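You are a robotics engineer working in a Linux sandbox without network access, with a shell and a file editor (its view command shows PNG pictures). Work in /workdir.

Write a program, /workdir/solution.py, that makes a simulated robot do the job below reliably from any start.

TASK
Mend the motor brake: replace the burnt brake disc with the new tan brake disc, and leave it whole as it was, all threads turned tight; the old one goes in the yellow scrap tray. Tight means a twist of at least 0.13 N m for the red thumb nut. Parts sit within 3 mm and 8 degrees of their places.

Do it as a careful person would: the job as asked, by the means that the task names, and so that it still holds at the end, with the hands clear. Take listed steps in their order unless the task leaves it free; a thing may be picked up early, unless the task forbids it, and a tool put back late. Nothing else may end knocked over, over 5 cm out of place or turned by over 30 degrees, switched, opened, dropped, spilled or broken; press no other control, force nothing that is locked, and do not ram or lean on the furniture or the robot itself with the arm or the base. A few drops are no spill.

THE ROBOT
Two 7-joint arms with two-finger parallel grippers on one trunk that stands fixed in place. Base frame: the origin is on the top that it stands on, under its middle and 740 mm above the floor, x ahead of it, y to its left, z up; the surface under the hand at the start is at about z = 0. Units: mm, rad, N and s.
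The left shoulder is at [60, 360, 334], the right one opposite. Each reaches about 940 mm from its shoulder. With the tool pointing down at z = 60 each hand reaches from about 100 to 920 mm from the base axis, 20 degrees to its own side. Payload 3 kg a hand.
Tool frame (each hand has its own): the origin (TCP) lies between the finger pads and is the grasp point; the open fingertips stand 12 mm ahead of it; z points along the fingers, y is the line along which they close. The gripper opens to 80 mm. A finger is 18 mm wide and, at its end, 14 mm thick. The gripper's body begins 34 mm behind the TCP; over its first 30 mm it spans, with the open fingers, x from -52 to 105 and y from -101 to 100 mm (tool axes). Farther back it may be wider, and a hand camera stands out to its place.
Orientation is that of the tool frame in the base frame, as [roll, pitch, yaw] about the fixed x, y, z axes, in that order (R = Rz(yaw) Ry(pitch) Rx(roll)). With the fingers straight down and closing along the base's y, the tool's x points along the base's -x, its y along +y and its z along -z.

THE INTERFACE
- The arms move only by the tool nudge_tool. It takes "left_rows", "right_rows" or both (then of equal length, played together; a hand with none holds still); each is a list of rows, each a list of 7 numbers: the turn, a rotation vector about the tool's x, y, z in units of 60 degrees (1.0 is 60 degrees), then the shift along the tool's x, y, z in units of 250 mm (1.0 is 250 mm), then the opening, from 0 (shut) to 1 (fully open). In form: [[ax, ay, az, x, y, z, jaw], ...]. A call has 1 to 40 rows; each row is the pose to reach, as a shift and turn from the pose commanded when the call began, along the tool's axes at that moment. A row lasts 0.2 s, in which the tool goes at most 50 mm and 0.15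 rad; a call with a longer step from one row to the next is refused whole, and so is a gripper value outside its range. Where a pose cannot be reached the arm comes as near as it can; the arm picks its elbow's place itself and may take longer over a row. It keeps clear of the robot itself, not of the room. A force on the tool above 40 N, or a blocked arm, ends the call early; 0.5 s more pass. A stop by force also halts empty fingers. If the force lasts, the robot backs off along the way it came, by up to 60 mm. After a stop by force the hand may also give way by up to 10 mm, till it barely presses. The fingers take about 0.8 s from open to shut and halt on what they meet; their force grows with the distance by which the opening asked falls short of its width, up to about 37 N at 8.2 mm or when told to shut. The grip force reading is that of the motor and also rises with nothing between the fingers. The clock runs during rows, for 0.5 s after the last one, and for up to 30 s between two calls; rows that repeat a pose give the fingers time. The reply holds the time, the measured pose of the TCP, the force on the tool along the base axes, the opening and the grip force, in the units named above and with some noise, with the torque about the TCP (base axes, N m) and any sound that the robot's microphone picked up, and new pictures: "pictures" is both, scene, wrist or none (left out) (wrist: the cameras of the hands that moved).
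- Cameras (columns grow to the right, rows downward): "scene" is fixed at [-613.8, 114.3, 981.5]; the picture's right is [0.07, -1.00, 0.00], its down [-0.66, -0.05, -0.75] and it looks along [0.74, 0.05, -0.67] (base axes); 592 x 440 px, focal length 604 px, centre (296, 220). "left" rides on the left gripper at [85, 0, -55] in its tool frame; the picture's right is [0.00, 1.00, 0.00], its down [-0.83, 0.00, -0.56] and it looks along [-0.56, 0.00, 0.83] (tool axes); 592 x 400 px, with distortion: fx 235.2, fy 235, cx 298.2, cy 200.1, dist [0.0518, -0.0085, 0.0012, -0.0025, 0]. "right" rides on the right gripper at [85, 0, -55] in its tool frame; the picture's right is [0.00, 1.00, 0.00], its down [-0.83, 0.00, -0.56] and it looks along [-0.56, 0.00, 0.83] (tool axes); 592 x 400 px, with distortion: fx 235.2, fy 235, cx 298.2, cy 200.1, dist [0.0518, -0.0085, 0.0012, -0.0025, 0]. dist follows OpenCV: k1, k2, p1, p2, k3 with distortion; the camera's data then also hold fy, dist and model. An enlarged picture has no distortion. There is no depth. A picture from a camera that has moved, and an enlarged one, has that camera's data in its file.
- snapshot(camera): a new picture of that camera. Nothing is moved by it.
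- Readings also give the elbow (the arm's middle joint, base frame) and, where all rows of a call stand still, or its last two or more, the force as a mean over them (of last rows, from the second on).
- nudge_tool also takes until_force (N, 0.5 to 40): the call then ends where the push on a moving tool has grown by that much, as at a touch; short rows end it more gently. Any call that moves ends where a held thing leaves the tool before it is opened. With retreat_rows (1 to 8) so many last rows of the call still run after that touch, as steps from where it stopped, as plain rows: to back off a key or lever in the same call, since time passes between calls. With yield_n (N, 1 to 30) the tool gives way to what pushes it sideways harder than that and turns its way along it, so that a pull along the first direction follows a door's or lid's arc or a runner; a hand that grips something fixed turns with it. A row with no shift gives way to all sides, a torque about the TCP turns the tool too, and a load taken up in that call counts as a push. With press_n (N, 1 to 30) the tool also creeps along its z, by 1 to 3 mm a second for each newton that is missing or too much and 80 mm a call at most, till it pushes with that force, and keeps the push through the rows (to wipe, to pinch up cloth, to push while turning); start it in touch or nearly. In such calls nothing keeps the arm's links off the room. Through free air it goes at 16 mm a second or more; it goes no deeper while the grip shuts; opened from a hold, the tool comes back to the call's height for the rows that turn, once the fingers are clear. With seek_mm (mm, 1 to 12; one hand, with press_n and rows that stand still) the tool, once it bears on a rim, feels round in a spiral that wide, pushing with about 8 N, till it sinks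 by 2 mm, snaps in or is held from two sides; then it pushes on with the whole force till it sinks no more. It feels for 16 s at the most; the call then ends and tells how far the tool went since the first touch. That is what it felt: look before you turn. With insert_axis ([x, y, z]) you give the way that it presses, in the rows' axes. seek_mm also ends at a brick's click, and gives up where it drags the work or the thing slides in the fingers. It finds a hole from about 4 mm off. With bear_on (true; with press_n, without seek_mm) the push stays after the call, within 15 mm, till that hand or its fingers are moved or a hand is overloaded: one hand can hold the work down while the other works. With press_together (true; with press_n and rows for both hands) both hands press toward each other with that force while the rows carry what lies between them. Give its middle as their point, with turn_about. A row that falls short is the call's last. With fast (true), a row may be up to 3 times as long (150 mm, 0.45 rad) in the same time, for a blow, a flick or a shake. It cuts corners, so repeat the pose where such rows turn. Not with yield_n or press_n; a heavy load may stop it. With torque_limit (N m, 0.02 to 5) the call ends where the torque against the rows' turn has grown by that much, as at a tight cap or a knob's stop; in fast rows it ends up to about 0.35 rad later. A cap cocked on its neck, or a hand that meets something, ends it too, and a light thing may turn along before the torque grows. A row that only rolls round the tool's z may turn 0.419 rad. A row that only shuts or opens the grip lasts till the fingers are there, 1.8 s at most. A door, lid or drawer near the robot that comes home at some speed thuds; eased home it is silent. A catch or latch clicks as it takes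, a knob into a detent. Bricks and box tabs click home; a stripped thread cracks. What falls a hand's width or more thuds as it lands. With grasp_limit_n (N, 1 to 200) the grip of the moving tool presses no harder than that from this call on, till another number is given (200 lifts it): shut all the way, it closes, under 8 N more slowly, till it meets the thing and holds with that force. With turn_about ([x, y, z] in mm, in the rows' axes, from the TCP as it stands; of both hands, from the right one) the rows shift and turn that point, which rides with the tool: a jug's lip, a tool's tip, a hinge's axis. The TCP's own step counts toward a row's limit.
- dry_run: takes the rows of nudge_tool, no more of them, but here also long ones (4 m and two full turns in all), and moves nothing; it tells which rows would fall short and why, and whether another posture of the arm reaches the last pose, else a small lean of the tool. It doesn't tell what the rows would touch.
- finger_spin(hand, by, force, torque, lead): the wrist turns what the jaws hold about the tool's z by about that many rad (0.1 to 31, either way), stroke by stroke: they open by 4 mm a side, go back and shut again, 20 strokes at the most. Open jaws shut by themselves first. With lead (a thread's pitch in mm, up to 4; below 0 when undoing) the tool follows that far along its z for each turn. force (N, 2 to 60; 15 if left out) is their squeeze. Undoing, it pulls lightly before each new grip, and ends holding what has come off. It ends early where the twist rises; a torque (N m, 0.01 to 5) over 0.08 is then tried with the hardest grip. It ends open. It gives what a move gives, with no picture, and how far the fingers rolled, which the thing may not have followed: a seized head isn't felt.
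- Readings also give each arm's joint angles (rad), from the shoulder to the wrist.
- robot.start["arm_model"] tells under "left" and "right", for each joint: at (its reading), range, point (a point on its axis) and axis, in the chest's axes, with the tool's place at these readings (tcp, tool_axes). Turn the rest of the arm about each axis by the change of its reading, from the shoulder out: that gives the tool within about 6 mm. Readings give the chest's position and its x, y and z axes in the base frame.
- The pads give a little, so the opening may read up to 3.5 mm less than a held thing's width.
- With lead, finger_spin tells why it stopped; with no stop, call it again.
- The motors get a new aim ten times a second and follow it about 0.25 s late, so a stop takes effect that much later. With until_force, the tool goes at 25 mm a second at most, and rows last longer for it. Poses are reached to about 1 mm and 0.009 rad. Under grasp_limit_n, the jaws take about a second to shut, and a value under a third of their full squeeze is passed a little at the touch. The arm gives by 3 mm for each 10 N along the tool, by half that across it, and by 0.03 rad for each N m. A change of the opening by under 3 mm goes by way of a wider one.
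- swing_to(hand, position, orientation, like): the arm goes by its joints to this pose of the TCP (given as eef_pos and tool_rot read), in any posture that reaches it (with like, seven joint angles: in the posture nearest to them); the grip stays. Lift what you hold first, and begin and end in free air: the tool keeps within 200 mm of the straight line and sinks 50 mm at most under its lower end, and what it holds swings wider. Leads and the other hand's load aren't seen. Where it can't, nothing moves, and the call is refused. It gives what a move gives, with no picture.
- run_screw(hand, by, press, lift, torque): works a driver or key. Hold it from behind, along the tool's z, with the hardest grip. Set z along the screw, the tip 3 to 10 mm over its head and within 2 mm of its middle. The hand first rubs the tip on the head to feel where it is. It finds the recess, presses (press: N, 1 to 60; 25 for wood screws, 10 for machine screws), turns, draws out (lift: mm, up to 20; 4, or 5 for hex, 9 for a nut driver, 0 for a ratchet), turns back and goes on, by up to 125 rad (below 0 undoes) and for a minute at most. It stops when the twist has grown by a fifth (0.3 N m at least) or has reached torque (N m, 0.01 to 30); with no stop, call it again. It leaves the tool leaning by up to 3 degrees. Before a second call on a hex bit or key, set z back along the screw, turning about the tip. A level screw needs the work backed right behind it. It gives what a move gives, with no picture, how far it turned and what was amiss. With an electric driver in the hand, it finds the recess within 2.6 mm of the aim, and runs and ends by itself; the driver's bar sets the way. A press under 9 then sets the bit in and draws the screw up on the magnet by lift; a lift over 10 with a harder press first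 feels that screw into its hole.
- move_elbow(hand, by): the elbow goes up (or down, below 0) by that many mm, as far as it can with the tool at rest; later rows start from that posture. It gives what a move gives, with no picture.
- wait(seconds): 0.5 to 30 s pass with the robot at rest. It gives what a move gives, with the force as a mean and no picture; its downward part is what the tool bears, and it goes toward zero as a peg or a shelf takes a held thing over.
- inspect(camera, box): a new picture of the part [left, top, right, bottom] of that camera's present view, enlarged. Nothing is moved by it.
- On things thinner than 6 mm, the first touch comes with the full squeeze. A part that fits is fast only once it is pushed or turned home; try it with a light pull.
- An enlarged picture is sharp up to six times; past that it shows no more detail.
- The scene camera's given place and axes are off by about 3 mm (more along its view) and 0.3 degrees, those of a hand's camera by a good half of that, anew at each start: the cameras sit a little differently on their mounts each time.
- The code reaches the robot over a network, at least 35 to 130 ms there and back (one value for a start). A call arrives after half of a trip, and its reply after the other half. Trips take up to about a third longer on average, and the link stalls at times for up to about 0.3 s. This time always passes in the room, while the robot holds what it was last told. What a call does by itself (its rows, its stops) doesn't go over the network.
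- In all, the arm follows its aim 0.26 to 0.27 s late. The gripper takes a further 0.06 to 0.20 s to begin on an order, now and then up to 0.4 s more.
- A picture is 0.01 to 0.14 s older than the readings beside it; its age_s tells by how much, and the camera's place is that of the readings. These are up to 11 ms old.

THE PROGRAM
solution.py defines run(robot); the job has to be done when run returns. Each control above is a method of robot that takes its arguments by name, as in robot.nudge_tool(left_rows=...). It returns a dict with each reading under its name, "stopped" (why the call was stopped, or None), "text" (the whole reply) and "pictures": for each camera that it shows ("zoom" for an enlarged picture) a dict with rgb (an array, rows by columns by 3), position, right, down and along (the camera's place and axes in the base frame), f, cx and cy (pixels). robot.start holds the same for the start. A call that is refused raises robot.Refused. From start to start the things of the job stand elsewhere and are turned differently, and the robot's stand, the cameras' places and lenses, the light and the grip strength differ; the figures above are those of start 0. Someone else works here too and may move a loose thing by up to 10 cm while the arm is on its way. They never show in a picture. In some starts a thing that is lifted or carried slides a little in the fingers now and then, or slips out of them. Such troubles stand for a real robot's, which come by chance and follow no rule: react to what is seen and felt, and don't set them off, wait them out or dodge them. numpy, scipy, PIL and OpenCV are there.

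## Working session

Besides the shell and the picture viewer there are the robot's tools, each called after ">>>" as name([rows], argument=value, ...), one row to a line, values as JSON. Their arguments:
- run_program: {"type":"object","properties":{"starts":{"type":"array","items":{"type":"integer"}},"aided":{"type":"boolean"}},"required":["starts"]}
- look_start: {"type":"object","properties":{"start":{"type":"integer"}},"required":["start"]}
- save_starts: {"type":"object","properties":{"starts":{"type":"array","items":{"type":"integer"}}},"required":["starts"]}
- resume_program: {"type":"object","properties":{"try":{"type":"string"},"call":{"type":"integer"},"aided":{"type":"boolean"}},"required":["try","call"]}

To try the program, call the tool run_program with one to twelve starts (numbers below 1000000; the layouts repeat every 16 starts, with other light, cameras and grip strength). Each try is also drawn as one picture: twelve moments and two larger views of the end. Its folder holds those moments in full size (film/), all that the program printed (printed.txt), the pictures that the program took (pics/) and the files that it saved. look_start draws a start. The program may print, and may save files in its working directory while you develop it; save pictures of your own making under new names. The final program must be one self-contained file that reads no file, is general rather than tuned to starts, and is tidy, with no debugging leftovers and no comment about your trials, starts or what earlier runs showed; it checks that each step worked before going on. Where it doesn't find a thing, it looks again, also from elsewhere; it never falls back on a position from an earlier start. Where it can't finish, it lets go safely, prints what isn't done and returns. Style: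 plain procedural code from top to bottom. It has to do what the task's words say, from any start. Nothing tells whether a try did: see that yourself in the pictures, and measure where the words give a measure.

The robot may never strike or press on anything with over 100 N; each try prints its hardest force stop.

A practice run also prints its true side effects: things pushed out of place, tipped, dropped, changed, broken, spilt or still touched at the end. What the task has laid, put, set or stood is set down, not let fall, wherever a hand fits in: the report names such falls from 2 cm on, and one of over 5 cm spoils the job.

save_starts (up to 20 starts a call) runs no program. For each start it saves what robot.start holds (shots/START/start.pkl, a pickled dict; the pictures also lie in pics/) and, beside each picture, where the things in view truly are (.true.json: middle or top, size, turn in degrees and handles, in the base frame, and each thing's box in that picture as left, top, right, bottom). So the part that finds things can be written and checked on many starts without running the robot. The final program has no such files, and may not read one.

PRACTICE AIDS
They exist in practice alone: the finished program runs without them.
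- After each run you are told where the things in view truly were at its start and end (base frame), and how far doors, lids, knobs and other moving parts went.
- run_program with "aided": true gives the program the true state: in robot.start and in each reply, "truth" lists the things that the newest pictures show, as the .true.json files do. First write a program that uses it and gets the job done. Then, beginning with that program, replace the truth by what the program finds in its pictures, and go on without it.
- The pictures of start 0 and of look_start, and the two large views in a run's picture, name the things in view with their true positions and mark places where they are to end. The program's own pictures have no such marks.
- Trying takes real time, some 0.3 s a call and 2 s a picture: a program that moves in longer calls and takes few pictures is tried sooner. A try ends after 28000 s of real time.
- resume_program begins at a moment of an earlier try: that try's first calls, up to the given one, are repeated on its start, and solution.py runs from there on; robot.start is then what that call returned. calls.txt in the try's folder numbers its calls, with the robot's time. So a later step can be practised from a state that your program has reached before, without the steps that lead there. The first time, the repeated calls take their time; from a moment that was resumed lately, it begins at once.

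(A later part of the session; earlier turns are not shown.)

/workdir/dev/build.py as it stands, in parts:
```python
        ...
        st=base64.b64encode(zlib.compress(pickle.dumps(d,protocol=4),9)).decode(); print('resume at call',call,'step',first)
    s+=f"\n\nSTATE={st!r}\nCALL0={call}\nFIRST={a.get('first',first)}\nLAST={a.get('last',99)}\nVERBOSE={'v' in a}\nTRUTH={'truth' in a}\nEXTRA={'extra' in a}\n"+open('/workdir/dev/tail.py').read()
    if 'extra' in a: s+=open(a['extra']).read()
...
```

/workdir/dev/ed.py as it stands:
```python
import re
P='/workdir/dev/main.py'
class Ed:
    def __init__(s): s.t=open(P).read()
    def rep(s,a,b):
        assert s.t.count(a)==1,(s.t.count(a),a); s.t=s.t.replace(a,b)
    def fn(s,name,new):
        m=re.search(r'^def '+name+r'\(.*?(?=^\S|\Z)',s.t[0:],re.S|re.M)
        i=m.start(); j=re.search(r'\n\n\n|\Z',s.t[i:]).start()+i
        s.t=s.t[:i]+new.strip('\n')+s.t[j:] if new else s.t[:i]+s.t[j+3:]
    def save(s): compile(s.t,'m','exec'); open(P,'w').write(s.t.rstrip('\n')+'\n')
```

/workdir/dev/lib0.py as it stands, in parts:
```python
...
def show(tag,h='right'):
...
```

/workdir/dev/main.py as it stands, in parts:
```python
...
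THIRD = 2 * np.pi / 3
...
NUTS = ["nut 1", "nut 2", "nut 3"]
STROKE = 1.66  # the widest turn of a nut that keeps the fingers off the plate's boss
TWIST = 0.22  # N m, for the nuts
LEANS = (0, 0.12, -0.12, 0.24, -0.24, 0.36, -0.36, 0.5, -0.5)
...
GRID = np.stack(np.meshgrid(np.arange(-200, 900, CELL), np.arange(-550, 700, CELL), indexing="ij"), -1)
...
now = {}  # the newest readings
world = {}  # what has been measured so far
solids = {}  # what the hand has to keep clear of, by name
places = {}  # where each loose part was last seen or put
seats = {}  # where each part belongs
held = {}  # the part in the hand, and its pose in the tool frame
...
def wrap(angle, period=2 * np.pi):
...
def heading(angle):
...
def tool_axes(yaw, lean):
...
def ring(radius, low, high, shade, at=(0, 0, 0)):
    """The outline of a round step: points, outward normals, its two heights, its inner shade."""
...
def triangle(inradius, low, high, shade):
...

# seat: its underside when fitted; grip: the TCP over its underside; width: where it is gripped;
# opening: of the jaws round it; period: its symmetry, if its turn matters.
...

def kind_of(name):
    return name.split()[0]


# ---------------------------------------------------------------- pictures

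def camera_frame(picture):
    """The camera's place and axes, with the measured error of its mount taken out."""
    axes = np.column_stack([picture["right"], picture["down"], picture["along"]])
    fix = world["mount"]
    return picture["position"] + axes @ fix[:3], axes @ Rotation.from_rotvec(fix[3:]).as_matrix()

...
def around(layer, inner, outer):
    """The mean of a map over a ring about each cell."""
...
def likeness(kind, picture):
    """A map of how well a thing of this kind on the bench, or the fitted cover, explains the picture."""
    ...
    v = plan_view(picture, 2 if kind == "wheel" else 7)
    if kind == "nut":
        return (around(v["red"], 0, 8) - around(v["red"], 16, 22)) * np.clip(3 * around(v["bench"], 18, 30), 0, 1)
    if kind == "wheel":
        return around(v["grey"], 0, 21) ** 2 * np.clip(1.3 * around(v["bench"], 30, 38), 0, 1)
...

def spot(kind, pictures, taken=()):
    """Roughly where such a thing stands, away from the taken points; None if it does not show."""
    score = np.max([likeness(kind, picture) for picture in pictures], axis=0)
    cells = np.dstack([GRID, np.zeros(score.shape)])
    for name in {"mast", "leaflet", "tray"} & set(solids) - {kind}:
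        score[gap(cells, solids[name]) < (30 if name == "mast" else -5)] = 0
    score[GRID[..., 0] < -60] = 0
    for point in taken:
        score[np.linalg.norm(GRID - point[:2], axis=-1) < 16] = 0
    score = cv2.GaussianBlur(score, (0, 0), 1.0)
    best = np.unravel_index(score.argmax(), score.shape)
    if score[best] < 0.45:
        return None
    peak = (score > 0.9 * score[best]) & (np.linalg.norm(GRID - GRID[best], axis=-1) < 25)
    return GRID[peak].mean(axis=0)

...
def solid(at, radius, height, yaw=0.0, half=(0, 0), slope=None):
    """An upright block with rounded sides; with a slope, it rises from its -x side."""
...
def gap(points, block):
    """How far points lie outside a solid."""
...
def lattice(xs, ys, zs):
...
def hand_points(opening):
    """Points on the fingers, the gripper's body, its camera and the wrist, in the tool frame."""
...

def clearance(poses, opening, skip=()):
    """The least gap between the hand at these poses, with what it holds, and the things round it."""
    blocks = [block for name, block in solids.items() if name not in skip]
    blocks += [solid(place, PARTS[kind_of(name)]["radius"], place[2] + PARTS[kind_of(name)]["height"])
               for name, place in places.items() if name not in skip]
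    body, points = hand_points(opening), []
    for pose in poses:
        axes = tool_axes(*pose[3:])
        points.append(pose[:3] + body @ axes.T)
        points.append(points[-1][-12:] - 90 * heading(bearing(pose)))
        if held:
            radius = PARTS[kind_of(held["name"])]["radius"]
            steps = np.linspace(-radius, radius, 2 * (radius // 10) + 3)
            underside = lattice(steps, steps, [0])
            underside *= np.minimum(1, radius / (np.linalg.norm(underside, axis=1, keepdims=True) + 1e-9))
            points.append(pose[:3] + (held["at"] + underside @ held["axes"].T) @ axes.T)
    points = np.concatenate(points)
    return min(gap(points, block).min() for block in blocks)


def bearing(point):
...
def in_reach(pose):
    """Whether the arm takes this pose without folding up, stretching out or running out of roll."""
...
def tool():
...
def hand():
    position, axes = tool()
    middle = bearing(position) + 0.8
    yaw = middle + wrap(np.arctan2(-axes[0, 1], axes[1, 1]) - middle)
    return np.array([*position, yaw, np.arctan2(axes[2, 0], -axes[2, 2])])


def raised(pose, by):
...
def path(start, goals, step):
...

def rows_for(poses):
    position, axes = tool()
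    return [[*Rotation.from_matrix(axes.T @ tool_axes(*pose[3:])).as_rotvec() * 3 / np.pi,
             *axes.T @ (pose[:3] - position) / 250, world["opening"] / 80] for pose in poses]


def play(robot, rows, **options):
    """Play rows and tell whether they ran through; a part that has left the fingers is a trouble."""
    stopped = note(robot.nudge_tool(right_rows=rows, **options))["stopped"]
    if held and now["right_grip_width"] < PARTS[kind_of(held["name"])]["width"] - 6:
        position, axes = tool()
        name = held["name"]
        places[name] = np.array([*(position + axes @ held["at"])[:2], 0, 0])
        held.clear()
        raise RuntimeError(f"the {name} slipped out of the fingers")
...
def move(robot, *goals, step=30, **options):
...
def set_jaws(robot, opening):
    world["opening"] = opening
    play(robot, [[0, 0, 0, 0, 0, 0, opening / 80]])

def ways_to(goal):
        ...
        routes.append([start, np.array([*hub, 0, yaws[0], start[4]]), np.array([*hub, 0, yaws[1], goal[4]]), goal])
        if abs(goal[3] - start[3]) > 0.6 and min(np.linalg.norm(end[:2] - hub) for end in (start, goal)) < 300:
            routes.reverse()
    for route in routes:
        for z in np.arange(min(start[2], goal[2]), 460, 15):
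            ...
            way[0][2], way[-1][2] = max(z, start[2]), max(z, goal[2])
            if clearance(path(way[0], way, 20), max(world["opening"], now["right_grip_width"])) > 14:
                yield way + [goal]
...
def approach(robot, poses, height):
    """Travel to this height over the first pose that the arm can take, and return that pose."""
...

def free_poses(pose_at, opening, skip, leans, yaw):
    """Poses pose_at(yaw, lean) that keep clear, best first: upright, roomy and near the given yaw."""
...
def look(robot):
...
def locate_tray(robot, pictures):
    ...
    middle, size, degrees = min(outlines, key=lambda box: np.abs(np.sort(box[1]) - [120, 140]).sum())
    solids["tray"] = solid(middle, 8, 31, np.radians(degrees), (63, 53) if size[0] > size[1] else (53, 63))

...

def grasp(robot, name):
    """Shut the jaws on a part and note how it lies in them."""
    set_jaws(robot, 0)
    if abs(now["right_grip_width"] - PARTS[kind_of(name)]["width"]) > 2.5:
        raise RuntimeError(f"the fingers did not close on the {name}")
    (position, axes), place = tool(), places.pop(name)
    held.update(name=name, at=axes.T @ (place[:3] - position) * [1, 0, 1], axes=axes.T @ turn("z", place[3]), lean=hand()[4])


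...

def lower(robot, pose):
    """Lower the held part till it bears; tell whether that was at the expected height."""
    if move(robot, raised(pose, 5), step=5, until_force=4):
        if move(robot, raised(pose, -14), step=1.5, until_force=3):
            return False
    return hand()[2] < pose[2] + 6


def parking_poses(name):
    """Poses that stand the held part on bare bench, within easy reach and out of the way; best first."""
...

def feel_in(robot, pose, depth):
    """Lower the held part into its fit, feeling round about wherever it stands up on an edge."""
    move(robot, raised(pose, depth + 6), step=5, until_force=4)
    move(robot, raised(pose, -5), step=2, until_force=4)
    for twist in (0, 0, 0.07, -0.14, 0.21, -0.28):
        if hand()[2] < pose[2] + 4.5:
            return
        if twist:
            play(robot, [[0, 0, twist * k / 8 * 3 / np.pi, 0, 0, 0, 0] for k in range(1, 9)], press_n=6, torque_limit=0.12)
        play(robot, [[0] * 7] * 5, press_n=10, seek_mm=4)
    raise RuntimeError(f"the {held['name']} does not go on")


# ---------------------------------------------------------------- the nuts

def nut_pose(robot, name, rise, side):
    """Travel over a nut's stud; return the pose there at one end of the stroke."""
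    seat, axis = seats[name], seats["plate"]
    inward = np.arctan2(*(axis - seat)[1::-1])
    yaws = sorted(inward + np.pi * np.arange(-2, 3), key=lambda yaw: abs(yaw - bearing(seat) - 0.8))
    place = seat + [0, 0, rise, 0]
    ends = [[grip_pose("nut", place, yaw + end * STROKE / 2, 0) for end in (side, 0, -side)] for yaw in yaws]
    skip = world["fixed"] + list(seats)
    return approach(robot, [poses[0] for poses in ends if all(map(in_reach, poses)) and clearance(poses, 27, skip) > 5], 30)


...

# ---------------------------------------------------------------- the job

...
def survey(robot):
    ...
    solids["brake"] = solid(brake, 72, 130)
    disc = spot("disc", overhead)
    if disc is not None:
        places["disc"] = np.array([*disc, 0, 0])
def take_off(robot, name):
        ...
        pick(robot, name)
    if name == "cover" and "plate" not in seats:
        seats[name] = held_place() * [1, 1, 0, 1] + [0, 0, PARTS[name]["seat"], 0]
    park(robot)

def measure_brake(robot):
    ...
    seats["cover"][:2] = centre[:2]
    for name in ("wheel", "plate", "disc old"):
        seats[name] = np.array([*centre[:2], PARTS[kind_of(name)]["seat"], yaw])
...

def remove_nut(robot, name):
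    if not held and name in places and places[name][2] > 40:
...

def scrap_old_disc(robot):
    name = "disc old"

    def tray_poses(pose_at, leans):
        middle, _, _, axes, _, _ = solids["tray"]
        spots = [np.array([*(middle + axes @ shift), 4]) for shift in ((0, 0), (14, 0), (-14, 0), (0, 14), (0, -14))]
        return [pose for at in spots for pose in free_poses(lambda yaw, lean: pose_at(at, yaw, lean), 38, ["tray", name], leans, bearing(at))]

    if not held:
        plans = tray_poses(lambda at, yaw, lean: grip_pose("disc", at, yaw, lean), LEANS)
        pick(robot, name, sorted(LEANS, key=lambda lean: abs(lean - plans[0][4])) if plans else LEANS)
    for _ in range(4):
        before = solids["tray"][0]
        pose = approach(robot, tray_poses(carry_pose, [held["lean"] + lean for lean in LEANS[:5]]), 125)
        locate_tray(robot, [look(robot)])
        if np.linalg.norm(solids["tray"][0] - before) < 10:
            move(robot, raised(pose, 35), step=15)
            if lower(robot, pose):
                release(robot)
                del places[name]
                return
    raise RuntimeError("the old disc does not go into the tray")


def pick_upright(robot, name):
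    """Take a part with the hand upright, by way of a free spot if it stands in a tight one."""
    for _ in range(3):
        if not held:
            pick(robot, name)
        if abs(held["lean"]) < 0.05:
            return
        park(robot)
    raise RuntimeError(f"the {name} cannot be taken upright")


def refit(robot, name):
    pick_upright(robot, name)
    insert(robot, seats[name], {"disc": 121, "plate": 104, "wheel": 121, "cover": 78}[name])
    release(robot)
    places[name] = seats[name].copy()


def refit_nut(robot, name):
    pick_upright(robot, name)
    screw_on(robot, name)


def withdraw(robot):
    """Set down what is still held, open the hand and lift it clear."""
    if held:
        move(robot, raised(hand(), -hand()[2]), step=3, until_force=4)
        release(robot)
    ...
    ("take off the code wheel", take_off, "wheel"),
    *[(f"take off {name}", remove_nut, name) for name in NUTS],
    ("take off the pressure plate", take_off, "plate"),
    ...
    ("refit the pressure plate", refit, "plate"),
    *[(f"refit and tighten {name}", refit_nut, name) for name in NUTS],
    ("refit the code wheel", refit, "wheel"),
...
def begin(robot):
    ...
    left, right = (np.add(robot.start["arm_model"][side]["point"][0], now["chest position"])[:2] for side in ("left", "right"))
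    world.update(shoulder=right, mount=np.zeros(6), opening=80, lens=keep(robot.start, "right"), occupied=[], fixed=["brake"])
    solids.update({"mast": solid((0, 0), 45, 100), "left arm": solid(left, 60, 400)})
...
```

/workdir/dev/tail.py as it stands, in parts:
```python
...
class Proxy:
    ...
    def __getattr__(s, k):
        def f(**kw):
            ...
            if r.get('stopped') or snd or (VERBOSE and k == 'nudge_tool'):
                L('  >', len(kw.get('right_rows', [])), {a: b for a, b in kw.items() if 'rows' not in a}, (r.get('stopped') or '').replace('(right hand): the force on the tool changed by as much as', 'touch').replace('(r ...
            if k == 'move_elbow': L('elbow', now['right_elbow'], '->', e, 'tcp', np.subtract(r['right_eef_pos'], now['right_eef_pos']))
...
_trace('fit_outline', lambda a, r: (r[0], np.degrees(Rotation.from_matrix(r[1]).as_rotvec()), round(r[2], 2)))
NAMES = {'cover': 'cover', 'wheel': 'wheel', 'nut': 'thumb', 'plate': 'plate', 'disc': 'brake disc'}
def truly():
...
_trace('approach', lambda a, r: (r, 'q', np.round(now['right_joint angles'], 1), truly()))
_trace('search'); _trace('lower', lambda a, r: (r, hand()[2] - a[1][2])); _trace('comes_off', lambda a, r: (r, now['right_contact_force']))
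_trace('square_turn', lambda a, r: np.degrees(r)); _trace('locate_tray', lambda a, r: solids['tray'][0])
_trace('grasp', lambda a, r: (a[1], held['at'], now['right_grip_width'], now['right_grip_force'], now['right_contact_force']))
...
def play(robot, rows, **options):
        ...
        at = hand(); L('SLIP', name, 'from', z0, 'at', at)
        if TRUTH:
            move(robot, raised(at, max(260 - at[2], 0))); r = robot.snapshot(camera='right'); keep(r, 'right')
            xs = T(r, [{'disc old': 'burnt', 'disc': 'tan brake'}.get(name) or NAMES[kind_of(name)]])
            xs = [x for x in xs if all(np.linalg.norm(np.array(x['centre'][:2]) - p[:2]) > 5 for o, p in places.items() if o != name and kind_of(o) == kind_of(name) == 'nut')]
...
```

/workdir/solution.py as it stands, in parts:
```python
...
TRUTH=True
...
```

View /workdir/pics/m.png

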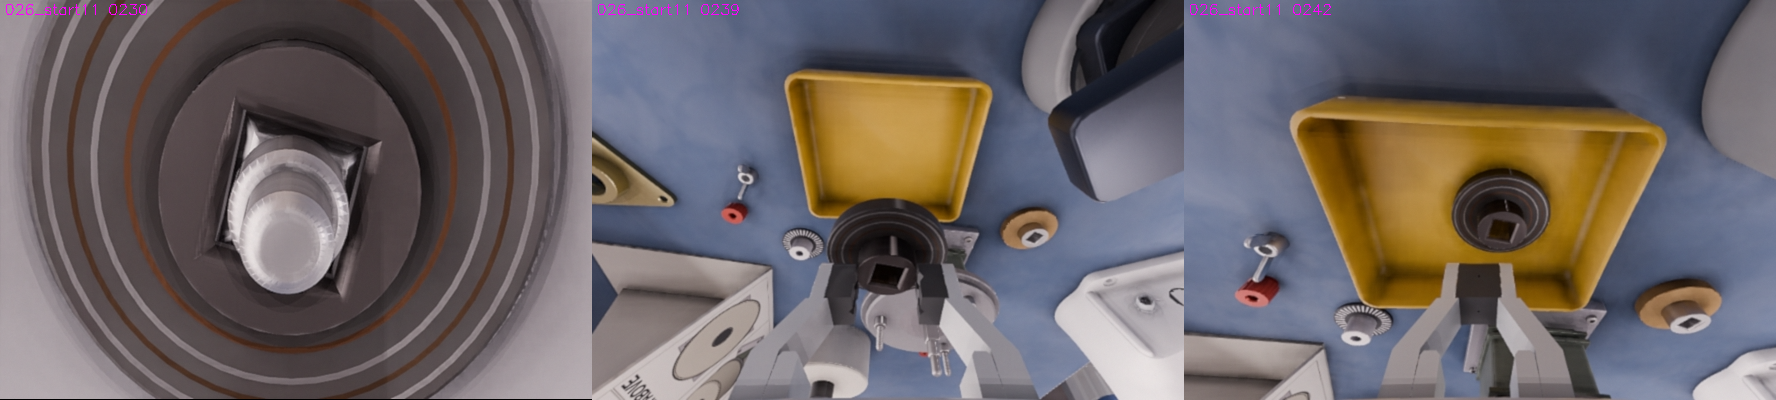

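```bash
cd /workdir && cp dev/main.py dev/main_v1.py && python3 - <<'E'
import sys,re; sys.path.insert(0,'/workdir/dev')
from ed import Ed
e=Ed()
i=e.t.index('# seat: its underside when fitted'); j=e.t.index('def kind_of')
e.t=e.t[:i]+'''# seat: its underside when fitted; entry: its underside where it meets the fit; grip: the TCP over its
# underside; width: where it is gripped; opening: of the jaws round it; period: its symmetry, if its
# turn matters; probe: the opening with which its height is felt, and the level that the fingertips meet.
PARTS = {
    "cover": dict(radius=68, height=79, seat=72, entry=78, grip=72, width=34, opening=60, period=None,
                  probe=(0, 79), outline=[ring(67.5, 0, 59, "warm"), ring(16.8, 61, 78.3, "dark")]),
    "wheel": dict(radius=24, height=17, seat=108, entry=121, grip=15.5, width=21, opening=36, period=None,
                  probe=(0, 17), outline=[ring(23.85, 0, 1.8, "warm"), ring(10.85, 1.8, 16.1, "light")]),
    "nut": dict(radius=10, height=14, seat=91, entry=104, grip=14.5, width=19, opening=27, period=None,
                probe=(0, 14), outline=[ring(9.75, 2.3, 12.3, "red")]),
    "plate": dict(radius=58, height=17, seat=86, entry=104, grip=18, width=46, opening=56, period=THIRD,
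                  probe=(56, 5), outline=[triangle(33.5, 0, 4.6, "warm")]),
    "disc": dict(radius=28, height=19, seat=78, entry=121, grip=21, width=25, opening=38, period=np.pi / 2,
                 probe=(38, 8), outline=[ring(27.95, 0, 7.6, "warm"), ring(13, 18.6, 18.6, "cool")]),
}
PARTS["burnt"] = dict(PARTS["disc"], outline=[ring(27.95, 0, 7.6, "dark")])


'''+e.t[j:]
e.rep('''    return name.split()[0]
''','''    return name.split()[0]


def on_brake(name):
    return name in places and places[name][2] > 40


def in_tray(point):
    return gap(np.array([*point[:2], 0]), world["tray"]) < 0
''')
e.rep('TWIST = 0.22  # N m, for the nuts','THREAD = 6.2  # how far a nut rises till it is free; its pitch is 1\nTWIST = 0.2  # N m, for the nuts')
e.t=e.t.replace('"disc old"','"burnt disc"')
e.rep('''    if kind == "nut":
        return (around(v["red"], 0, 8) - around(v["red"], 16, 22)) * np.clip(3 * around(v["bench"], 18, 30), 0, 1)
''','''    ground = v["bench"] | v["warm"]
    if kind == "nut":
        return (around(v["red"], 0, 8) - around(v["red"], 16, 22)) * np.clip(3 * around(ground, 18, 30), 0, 1)
    if kind == "burnt":
        darker = np.clip(8 * (around(v["light"], 33, 40) - around(v["light"], 0, 24)), 0, 1)
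        return darker * around(v["other"], 0, 24) ** 2 * around(ground, 33, 40) ** 3
''')
e.fn('spot','''
def spot(kind, pictures, taken=()):
    """Roughly where such a thing stands, outside the taken solids; None if it does not show."""
    score = np.max([likeness(kind, picture) for picture in pictures], axis=0)
    cells = np.dstack([GRID, np.zeros(score.shape)])
    for block in [solid(solids["mast"][0], 75, 100), solids["leaflet"], *taken]:
        score[gap(cells, block) < 0] = 0
    score[(GRID[..., 0] < -60) | (world["edge"] == 0)] = 0
    score = cv2.GaussianBlur(score, (0, 0), 1.0)
    best = np.unravel_index(score.argmax(), score.shape)
    if score[best] < 0.45:
        return None
    peak = (score > 0.9 * score[best]) & (np.linalg.norm(GRID - GRID[best], axis=-1) < 25)
    return GRID[peak].mean(axis=0)
''')
e.rep('''    for block in [solid(solids["mast"][0], 75, 100), solids["leaflet"], *taken]:''','''    for block in [solid(solids["mast"][0], 75, 100), *taken] + [solids[name] for name in {"leaflet"} & set(solids)]:''')
e.fn('clearance','''
def clearance(poses, opening, skip=()):
    """For each pose, the least gap between the hand, with what it holds, and the things round it."""
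    blocks = [block for name, block in solids.items() if name not in skip]
    blocks += [solid(place, PARTS[kind_of(name)]["radius"], place[2] + PARTS[kind_of(name)]["height"])
               for name, place in places.items() if name not in skip]
    body, points = hand_points(opening), []
    if held:
        radius = PARTS[kind_of(held["name"])]["radius"]
        steps = np.linspace(-radius, radius, 2 * (radius // 10) + 3)
        underside = lattice(steps, steps, [0])
        underside *= np.minimum(1, radius / (np.linalg.norm(underside, axis=1, keepdims=True) + 1e-9))
        body = np.concatenate([held["at"] + underside @ held["axes"].T, body])
    for pose in poses:
        hand_at = pose[:3] + body @ tool_axes(*pose[3:]).T
        forearm = hand_at[-12:] - 90 * heading(bearing(pose))
        points.append(np.concatenate([hand_at, forearm]))
    return np.min([gap(np.array(points), block).min(axis=1) for block in blocks], axis=0)
''')
e.fn('rows_for','''
def rows_for(poses):
    position, axes = tool()
    rows, last = [], np.zeros(3)
    for pose in poses:
        spin = Rotation.from_matrix(axes.T @ tool_axes(*pose[3:])).as_rotvec()
        last = spin if np.linalg.norm(spin - last) < np.pi else spin * (1 - 2 * np.pi / np.linalg.norm(spin))
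        rows.append([*last * 3 / np.pi, *axes.T @ (pose[:3] - position) / 250, world["opening"] / 80])
    return rows


def roll_row(angle, opening=0):
    return [0, 0, angle * 3 / np.pi, 0, 0, 0, opening / 80]
''')
e.rep('''        position, axes = tool()
        name = held["name"]
        places[name] = np.array([*(position + axes @ held["at"])[:2], 0, 0])
        held.clear()
''','''        name = held["name"]
        held.clear()
''')
e.rep('''    play(robot, [[0, 0, 0, 0, 0, 0, opening / 80]])''','''    play(robot, [roll_row(0, opening)])''')
e.rep('''        if abs(goal[3] - start[3]) > 0.6 and min(np.linalg.norm(end[:2] - hub) for end in (start, goal)) < 300:
            routes.reverse()
''','')
e.rep('''now["right_grip_width"])) > 14:''','''now["right_grip_width"])).min() > 14:''')
e.fn('free_poses','''
def free_poses(pose_at, opening, skip, leans, yaw, least=2):
    """Poses pose_at(yaw, lean) that keep clear, best first: upright, roomy and near the given yaw."""
    facing = bearing(pose_at(0, 0))
    poses = [pose_at(facing + swing, lean) for lean in leans for swing in np.arange(-1.75, 3.4, np.pi / 36)]
    poses = np.array([pose for pose in poses if in_reach(pose)])
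    if not len(poses):
        return []
    room = clearance(poses, opening, skip)
    cost = 5 * np.abs(poses[:, 4] - leans[0]) + 12 / room.clip(1, 30) + 0.2 * np.abs(poses[:, 3] - yaw) \\
        + 0.1 * (poses[:, 3] - facing - 0.5) ** 2
    return [poses[k] for k in np.argsort(cost) if room[k] > least]
''')
e.fn('search','''
def search(robot, name):
    """Find a part roughly: from here, or from high over the bench, or else where it belongs on the brake."""
    kind = kind_of(name)
    taken = [solid(place, PARTS[kind_of(other)]["radius"], 10) for other, place in places.items()]
    taken += world["misses"] + [solid(solids["brake"][0], 60 + PARTS[kind]["radius"], 10)]
    taken += [world["tray"]] * (kind not in ("nut", "burnt"))
    at = spot(kind, [look(robot)], taken)
    if at is None:
        at = spot(kind, lookouts(robot), taken)
    if at is not None:
        return np.array([*at, 4 * in_tray(at), 0])
    if name in seats:
        world["misses"].clear()
        return seats[name] + [0, 0, THREAD * (kind == "nut"), 0]
    raise RuntimeError(f"the {name} is nowhere to be seen")
''')
e.rep('''    solids["tray"] = solid(middle, 8, 31, np.radians(degrees), (63, 53) if size[0] > size[1] else (53, 63))''',
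'''    yaw = np.radians(degrees + 90 * (size[0] < size[1]))
    world["tray"] = solid(middle, 8, 31, yaw, (63, 53))
    for k, (out, along) in enumerate([(68, 58), (58, 68)] * 2):
        side = yaw + k * np.pi / 2
        solids[f"tray wall {k}"] = solid(middle + out * heading(side)[:2], 3, 31, side, (0, along))''')
e.fn('pick','''
def pick(robot, name, leans=LEANS, yaw=None):
    """Look where a part is now, and take hold of it."""
    kind, part = kind_of(name), PARTS[kind_of(name)]
    set_jaws(robot, part["opening"])
    for _ in range(8):
        if name not in places:
            places[name] = search(robot, name)
        if on_brake(name) and kind == "nut":
            return unscrew(robot, name)
        place, skip = places[name], fitted() if on_brake(name) else [name]
        poses = free_poses(lambda *angles: grip_pose(kind, place, *angles), part["opening"], skip, leans,
                           hand()[3] if yaw is None else yaw)
        pose = approach(robot, poses, 60) if poses else None
        found = place if on_brake(name) and "plate" in seats else None if pose is None else measure(robot, name, place)
        if found is None:
            world["misses"].append(solid(places.pop(name), 16, 10))
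            continue
        places[name] = found
        if np.linalg.norm((found - place)[:2]) < 3:
            pose = grip_pose(kind, found, *pose[3:])
            move(robot, pose, step=4, until_force=4)
            early = hand()[2] - pose[2]
            if early > 4 and not on_brake(name):
                raise RuntimeError(f"the hand met something over the {name}")
            places[name] = found + [0, 0, (early + 1) * (early > 4), 0]
            return grasp(robot, name)
    raise RuntimeError(f"the {name} was not found")
''')
e.rep('''def grasp(robot, name):''','''def fitted():
    """The names of the brake's own solids and of the parts on it."""
    return world["fixed"] + [name for name in places if on_brake(name)]


def grasp(robot, name):''')
e.rep('''    set_jaws(robot, 0)
    if abs(now["right_grip_width"] - PARTS[kind_of(name)]["width"]) > 2.5:
        raise RuntimeError(f"the fingers did not close on the {name}")
    (position, axes), place = tool(), places.pop(name)
''','''    set_jaws(robot, 0)
    (position, axes), place = tool(), places.pop(name)
    if abs(now["right_grip_width"] - PARTS[kind_of(name)]["width"]) > 2.5:
        raise RuntimeError(f"the fingers did not close on the {name}")
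    world["misses"].clear()
''')
e.fn('lower','''
def lower(robot, pose):
    """Lower the held part till it bears; tell whether that was at about the expected height."""
    if move(robot, raised(pose, 8), step=5, until_force=4):
        if move(robot, raised(pose, -14), step=1.5, until_force=3):
            return False
    return hand()[2] < pose[2] + 10
''')
e.fn('parking_poses','''
def free_spots(name, others):
    """Spots of bare bench for a part, within easy reach and out of the way; best first."""
    radius, cells = PARTS[kind_of(name)]["radius"], GRID[::3, ::3]

    def distance(point):
        return np.linalg.norm(cells - point[:2], axis=-1)

    reach, brake = distance(world["shoulder"]), distance(seats["cover"])
    tall = 50 * (name == "cover")
    # Each margin with the least that it may be, and what it should be.
    margins = [(world["room"][::3, ::3] - radius, 12, 35), (world["edge"][::3, ::3] - radius, 45, 130),
               (reach, 350, 420), (-reach, -785, -690 - tall), (brake - radius, 100 + tall, 135 + 3 * tall),
               (cells[..., 0], 60, 130), (distance(solids["mast"][0]), 150, 200),
               (distance(solids["left arm"][0]), 220, 300),
               (gap(np.dstack([cells, 0 * reach]), world["tray"]) - radius, 15 + tall, 40 + tall)]
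    for other, place in others.items():
        wide = 50 * ("cover" in (name, other))
        margins.append((distance(place) - radius - PARTS[kind_of(other)]["radius"], 20 + wide / 2, 45 + wide))
    margins += [(distance(point) - radius, 70, 80) for point in world["occupied"]]
    good = np.all([margin > least for margin, least, _ in margins], axis=0)
    cost = brake / 200 + sum(np.clip((fair - margin) / (fair - least), 0, 1) ** 2 for margin, least, fair in margins)
    return [np.array([*cell, 0]) for cell in cells[good][np.argsort(cost[good])]]


def parking_poses(name):
    """Poses that stand the held part on the bench, leaving room for the plate while that is to come."""
    others, opening = dict(places), PARTS[kind_of(name)]["opening"]
    if on_brake("plate"):
        for at in free_spots("plate", others):
            if free_poses(lambda *angles: grip_pose("plate", at, *angles), 56, (), [0], 0, 10):
                others["plate"] = at
                break
    for at in free_spots(name, others):
        poses = free_poses(lambda *angles: carry_pose(at, *angles), opening, (), [held["lean"]], hand()[3], 10)
        yield from [pose for pose in poses if pose[3] - bearing(at) < 2.4][:1]
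''')
e.fn('insert','''
def insert(robot, name):
    """Set the held part on its seat and press it home."""
    part, seat = PARTS[kind_of(name)], seats[name]
    match = hand()[3] + wrap(seat[3] - held_place()[3])
    yaws = match + (part["period"] or np.pi / 12) * np.arange(-24, 25)
    yaws = sorted(yaws, key=lambda yaw: abs(yaw - hand()[3]) + (0 if name == "disc" else 9 * abs(wrap(yaw - match))))
    poses = (carry_pose(seat, yaw, 0) for yaw in yaws)
    pose = approach(robot, (pose for pose in poses if in_reach(pose) and clearance([pose], 60, fitted()) > 5), 135 - seat[2])
    feel_in(robot, pose, part["entry"] - seat[2])
    play(robot, [roll_row(0)] * 8, press_n=12)
''')
e.fn('feel_in','''
def feel_in(robot, pose, depth):
    """Lower the held part into its fit, feeling round about wherever it stands up on an edge."""
    move(robot, raised(pose, depth + 8), step=5, until_force=4)
    move(robot, raised(pose, -5), step=2, until_force=4)
    for twist in (0, 0, 0.07, -0.14, 0.21, -0.28, None):
        if hand()[2] < pose[2] + min(0.65 * depth, 10):
            return
        if twist is None or (twist and not PARTS[kind_of(held["name"])]["period"]):
            raise RuntimeError(f"the {held['name']} does not go on")
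        if twist:
            play(robot, [roll_row(twist * k / 8) for k in range(1, 9)], press_n=6, torque_limit=0.12)
        play(robot, [roll_row(0)] * 5, press_n=10, seek_mm=4)


def feel_height(robot, name):
    """How far a part under the hand stands over its seat, felt with the fingertips."""
    opening, level = PARTS[kind_of(name)]["probe"]
    pose = np.array([*seats[name][:2], seats[name][2] + level + 12, hand()[3], 0])
    set_jaws(robot, opening)
    move(robot, raised(pose, -5), step=2.5, until_force=4)
    height = hand()[2] - pose[2]
    move(robot, raised(hand(), 25))
    return height
''')
i=e.t.index('def nut_pose'); j=e.t.index('# ---------------------------------------------------------------- the job')
e.t=e.t[:i]+'''def stroke_middle(name):
    """The yaw at which the jaws stand square to the line from a stud to the shaft."""
    seat = seats[name]
    inward = np.arctan2(*(seats["plate"] - seat)[1::-1])
    for yaw in sorted(inward + np.pi * np.arange(-2, 3), key=lambda yaw: abs(yaw - bearing(seat) - 0.8)):
        poses = [grip_pose("nut", seat, yaw + end * STROKE / 2, 0) for end in (-1, 0, 1)]
        if all(map(in_reach, poses)) and clearance(poses, 27, fitted()).min() > 5:
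            return yaw
    raise RuntimeError(f"there is no room to turn {name}")


def stroke_pose(name, way):
    """The pose from which a nut on its stud is turned; way 1 does it up."""
    return grip_pose("nut", places[name], stroke_middle(name) + way * STROKE / 2, 0)


def reach_nut(robot, name, way):
    """Bring the open fingers down round a nut on its stud."""
    set_jaws(robot, PARTS["nut"]["opening"])
    pose = approach(robot, [stroke_pose(name, way)], 30)
    if not move(robot, pose, step=4, until_force=6):
        raise RuntimeError(f"the hand met something over {name}")


def grip_anew(robot, name, way):
    """Let go of the nut, roll back to the beginning of a stroke and grip it there."""
    pose = stroke_pose(name, way)
    set_jaws(robot, PARTS["nut"]["opening"])
    back = hand()[3] - pose[3]
    if abs(back) > 0.1:
        play(robot, [roll_row(back * k / 5, world["opening"]) for k in range(1, 6)])
    move(robot, pose)
    set_jaws(robot, 0)
    if abs(now["right_grip_width"] - PARTS["nut"]["width"]) > 2.5:
        del places[name]
        raise RuntimeError(f"{name} is not on its stud")


def strokes(robot, name, way, **options):
    """Give a nut four strokes, about one turn, and end with it gripped; tell whether they ran through."""
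    grip_anew(robot, name, way)
    forth = [roll_row(way * STROKE * k / 4) for k in range(5)]
    back = [roll_row(way * STROKE * k / 4, PARTS["nut"]["opening"]) for k in range(4, -1, -1)]
    height = places[name][2] - seats[name][2] - way * 4 * STROKE / (2 * np.pi)
    places[name] = seats[name] + [0, 0, np.clip(height, 0, THREAD), 0]
    return play(robot, forth[1:] + (back + forth) * 3, **options)


def comes_off(robot):
    """Pull lightly at the gripped nut and tell whether it follows."""
    start = hand()
    move(robot, raised(start, 4), step=2)
    return hand()[2] - start[2] > 2 and now["right_contact_force"][2] > -3


def unscrew(robot, name):
    reach_nut(robot, name, -1)
    for _ in range(12):
        strokes(robot, name, -1)
        if places[name][2] > seats[name][2] + THREAD - 0.1:
            low = hand()[2]
            if comes_off(robot):
                places[name][2] += hand()[2] - low
                return grasp(robot, name)
    raise RuntimeError(f"{name} does not come off")


def set_on_stud(robot, name):
    loose, middle = seats[name] + [0, 0, THREAD, 0], stroke_middle(name)
    pose = approach(robot, [carry_pose(loose, np.clip(hand()[3], middle - 0.6, middle + 0.6), 0)], 30)
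    feel_in(robot, pose, PARTS["nut"]["entry"] - loose[2])
    held.clear()
    places[name] = loose


def run_down(robot, name):
    """Start the nut between the fingers on its thread, and turn it till it bears."""
    for _ in range(4):
        strokes(robot, name, 1, press_n=4, torque_limit=0.12)
        if not comes_off(robot):
            break
        move(robot, raised(hand(), -8), step=1.5, until_force=3)
        places[name] = seats[name] + [0, 0, THREAD, 0]
    else:
        raise RuntimeError(f"{name} does not take the thread")
    for _ in range(12):
        if not strokes(robot, name, 1, torque_limit=0.1):
            set_jaws(robot, PARTS["nut"]["opening"])
            move(robot, raised(hand(), 30))
            height = feel_height(robot, name)
            places[name] = seats[name] + [0, 0, np.clip(height, 0, THREAD), 0]
            if height < 1.3:
                return
            reach_nut(robot, name, 1)
    raise RuntimeError(f"{name} does not run down")


def tighten(robot, name):
    """Turn a nut in small steps till it holds the twist at rest."""
    reach_nut(robot, name, 1)
    for _ in range(8):
        grip_anew(robot, name, 1)
        last, twists = hand()[3] - STROKE + 0.1, [0, 0]
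        while hand()[3] > last and len(twists) < 32:
            play(robot, [roll_row(0.08)] * 2)
            twists.append(-now["right_wrist_torque"][2])
            if np.mean(twists[-3:]) > TWIST:
                places[name] = seats[name].copy()
                set_jaws(robot, PARTS["nut"]["opening"])
                return move(robot, raised(hand(), 30))
    raise RuntimeError(f"{name} does not get tight")


'''+e.t[j:]
e.rep('''    disc = spot("disc", overhead)
''','''    disc = spot("disc", overhead, [world["tray"], solids["brake"]])
''')
e.rep('''    if name == "cover" and "plate" not in seats:
        seats[name] = held_place() * [1, 1, 0, 1] + [0, 0, PARTS[name]["seat"], 0]
''','''    if name == "cover" and held_place()[2] > 40:
        seats[name] = held_place() * [1, 1, 0, 1] + [0, 0, PARTS[name]["seat"], 0]
''')
e.fn('remove_nut','')
e.fn('scrap_old_disc','''
def tray_poses(pose_at, leans):
    """Poses pose_at(spot, yaw, lean) for spots about the middle of the tray's floor."""
    middle, _, _, axes, _, _ = world["tray"]
    spots = [np.array([*(middle + axes @ shift), 4]) for shift in ((0, 0), (14, 0), (-14, 0), (0, 14), (0, -14))]
    return [pose for at in spots
            for pose in free_poses(lambda *angles: pose_at(at, *angles), 38, ["burnt disc"], leans, bearing(at))]


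def scrap_old_disc(robot):
    name = "burnt disc"
    if name not in places and not held:
        places[name] = search(robot, name)
    if not held and in_tray(places[name]):
        return
    if not held:
        plans = tray_poses(lambda *plan: grip_pose("burnt", *plan), LEANS)
        pick(robot, name, sorted(LEANS, key=lambda lean: abs(lean - plans[0][4])) if plans else LEANS)
    for _ in range(4):
        before = world["tray"][0]
        pose = approach(robot, tray_poses(carry_pose, [held["lean"] + lean for lean in LEANS[:5]]), 125)
        locate_tray(robot, [look(robot)])
        if np.linalg.norm(world["tray"][0] - before) < 10:
            move(robot, raised(pose, 35), step=15)
            if lower(robot, pose):
                release(robot)
                move(robot, raised(hand(), 70))
                del places[name]
                places[name] = search(robot, name)
                if in_tray(places[name]):
                    return
                break
    raise RuntimeError("the burnt disc is not in the tray")
''')
e.fn('pick_upright','''
def pick_upright(robot, name, yaw=None):
    """Take a fresh hold of a part with the hand upright, by way of a free spot if it stands in a tight one."""
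    for _ in range(3):
        if held:
            park(robot)
        pick(robot, name, yaw=yaw)
        if abs(held["lean"]) < 0.05:
            return
    raise RuntimeError(f"the {name} cannot be taken upright")
''')
e.fn('refit','''
def refit(robot, name):
    pick_upright(robot, name)
    insert(robot, name)
    release(robot)
    height = feel_height(robot, name)
    places[name] = seats[name] + [0, 0, max(height, 0), 0]
    if abs(height) > 1.5:
        raise RuntimeError(f"the {name} is not on its seat")
''')
e.fn('refit_nut','''
def refit_nut(robot, name):
    if on_brake(name):
        reach_nut(robot, name, 1)
    else:
        pick_upright(robot, name, stroke_middle(name))
        set_on_stud(robot, name)
    run_down(robot, name)
''')
e.rep('''(f"take off {name}", remove_nut, name)''','''(f"take off {name}", take_off, name)''')
e.rep('''    *[(f"refit and tighten {name}", refit_nut, name) for name in NUTS],''','''    *[(f"refit {name}", refit_nut, name) for name in NUTS],
    *[(f"tighten {name}", tighten, name) for name in NUTS],''')
e.rep('occupied=[], fixed=["brake"])','occupied=[], misses=[], fixed=["brake"])')
e.save()
s=open('/workdir/dev/tail.py').read()
s=s.replace("solids['tray'][0]","world['tray'][0]").replace("'disc': 'brake disc'}","'disc': 'tan brake', 'burnt': 'burnt'}")
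s=s.replace("{'disc old': 'burnt', 'disc': 'tan brake'}.get(name) or ","")
i=s.index("        if TRUTH:"); j=s.index("        raise\ndef run")
s=s[:i]+'''        robot.wait(seconds=0.7); r = robot.snapshot(camera='scene'); xs = T(r, [NAMES[kind_of(name)]]); L('LANDED', name, [(x['centre'], x['yaw'], x['tilt']) for x in xs])
'''+s[j:]
s=s.replace("_trace('search');","_trace('search'); _trace('feel_height', lambda a, r: (a[1], round(r, 1)));")
s=s.replace("r['right_wrist_torque'][2], 'w'","r['right_wrist_torque'][2], [x['yaw'] for x in T(r, ['thumb']) if np.linalg.norm(np.subtract(x['centre'][:2], r['right_eef_pos'][:2])) < 4], 'w'")
open('/workdir/dev/tail.py','w').write(s)
E
grep -n 'solids\["tray"\]' dev/main.py
cat > /tmp/plan.py <<'E'
import sys,glob,time; sys.path.insert(0,'/workdir/dev')
from ov import *
ims=[]
for d in sorted(glob.glob('runs/026_start*'))+['runs/025_start8','runs/025_start9']:
    state(d+'/state_4.pkl'); t0=time.time()
    m,_,_,ax,half,_=M.solids.pop('tray'); yaw=np.arctan2(ax[1,0],ax[0,0])+np.pi/2*(half[0]<half[1])
    M.world['tray']=M.solid(m,8,31,yaw,(63,53))
    for k,(out,along) in enumerate([(68,58),(58,68)]*2):
        side=yaw+k*np.pi/2; M.solids[f'tray wall {k}']=M.solid(m+out*M.heading(side)[:2],3,31,side,(0,along))
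    M.places['burnt disc']=M.places.pop('disc old'); M.places['cover']=M.seats['cover'].copy(); out=[]
    fitted={k:M.places.pop(k) for k in list(M.places) if M.on_brake(k) and k!='cover'}
    for name in ['cover','wheel',*M.NUTS,'plate','disc']:
        if name=='wheel': M.places.update(fitted)
        if name not in M.places: continue
        pl=M.places.pop(name); pose=M.grip_pose(M.kind_of(name),pl,2.0,0); ax=M.tool_axes(*pose[3:])
        M.now.update(right_eef_pos=pose[:3],right_tool_rot=M.Rotation.from_matrix(ax).as_euler('xyz'),right_grip_width=40)
        M.held.update(name=name,at=ax.T@(pl[:3]-pose[:3]),axes=ax.T,lean=0)
        g=M.parking_poses(name); P=[p for p,_ in zip(g,range(30))]; M.held.clear()
        if P: M.places[name]=np.array([*P[0][:2],0,0])
        out.append(f"{name[:3]}{P[0][:2].round().astype(int).tolist() if P else None}x{len(P)}")
    print(d.split('start')[1],' '.join(out),round(time.time()-t0))
E
python3 /tmp/plan.py
```

```text
0 cov[529, 224]x30 whe[403, 26]x30 nut[322, 44]x30 nut[169, 116]x30 nut[439, 89]x30 pla[349, 359]x30 dis[349, -82]x30 9
1 cov[511, 224]x30 whe[322, 233]x30 nut[358, 152]x30 nut[367, 89]x30 nut[241, -19]x30 pla[358, -28]x30 dis[349, 323]x30 7
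10 cov[520, 197]x30 whe[313, -10]x30 nut[358, 71]x30 nut[358, 152]x30 nut[394, 17]x30 pla[322, 278]x30 dis[439, 71]x27 7
11 cov[493, 242]x30 whe[376, 98]x30 nut[313, 8]x30 nut[340, 179]x30 nut[340, -46]x30 pla[295, 287]x30 dis[376, -127]x30 9
12 cov[394, -145]x30 whe[277, -19]x30 nut[259, 251]x30 nut[358, 161]x30 nut[547, -109]x30 pla[367, 269]x30 dis[295, 368]x30 30
13 cov[430, -100]x30 whe[430, 251]x30 nut[358, 62]x30 nut[367, 305]x30 nut[160, 134]x30 pla[475, 134]x30 dis[304, 350]x30 7
2 cov[403, -118]x30 whe[331, 53]x30 nut[439, 170]x30 nut[358, 323]x30 nut[295, 332]x30 pla[457, 278]x30 dis[97, 143]x30 13
3 cov[421, 287]x30 whe[277, -37]x30 nut[286, 242]x30 nut[520, -136]x30 nut[277, 305]x30 pla[403, -172]x30 dis[592, -100]x30 38
4 cov[430, -100]x30 whe[259, 35]x30 nut[376, 71]x30 nut[421, 242]x30 nut[196, 80]x30 pla[475, 134]x30 dis[385, 314]x30 6
5 cov[529, 35]x30 whe[376, 125]x30 nut[268, -37]x30 nut[358, 62]x30 nut[385, -82]x30 pla[331, 251]x30 dis[421, -154]x30 6
6 cov[403, -118]x30 whe[448, 170]x30 nut[385, 80]x30 nut[340, 35]x30 nut[340, 323]x30 pla[232, 8]x30 dis[457, 269]x30 6
7 cov[484, -55]x30 whe[340, 44]x30 nut[403, 98]x30 nut[412, 260]x30 nut[169, 107]x30 pla[484, 179]x30 dis[358, 323]x30 7
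8 cov[457, -73]x30 whe[421, 107]x30 nut[340, 53]x30 nut[376, 305]x30 nut[322, 341]x30 pla[466, 242]x30 dis[304, -73]x30 6
9 cov[529, 215]x30 whe[340, 224]x30 nut[250, -19]x30 nut[430, 89]x30 nut[331, 296]x30 pla[367, -1]x30 dis[259, 260]x30 6
```

```bash
cd /workdir && python3 - <<'E'
import sys; sys.path.insert(0,'/workdir/dev')
from ed import Ed
e=Ed()
e.rep('(world["edge"][::3, ::3] - radius, 45, 130)','(world["edge"][::3, ::3], 125, 190)')
e.save()
E
python3 /tmp/plan.py | grep -E "^(2|3|12) |None"; python3 dev/build.py v
```

```text
12 cov[403, -154]x30 whe[277, -28]x30 nut[259, 251]x30 nut[358, 161]x30 nut[277, 323]x30 pla[376, 269]x30 dis[322, 377]x13 36
2 cov[403, -118]x30 whe[331, 53]x30 nut[439, 170]x30 nut[358, 323]x30 nut[295, 332]x30 pla[457, 278]x30 dis[97, 143]x14 13
3 cov[421, 287]x30 whe[277, -37]x30 nut[286, 242]x30 nut[277, 305]x30 nut[88, 134]x27 pla[394, -172]x30 dis[286, 386]x9 32
53461
```

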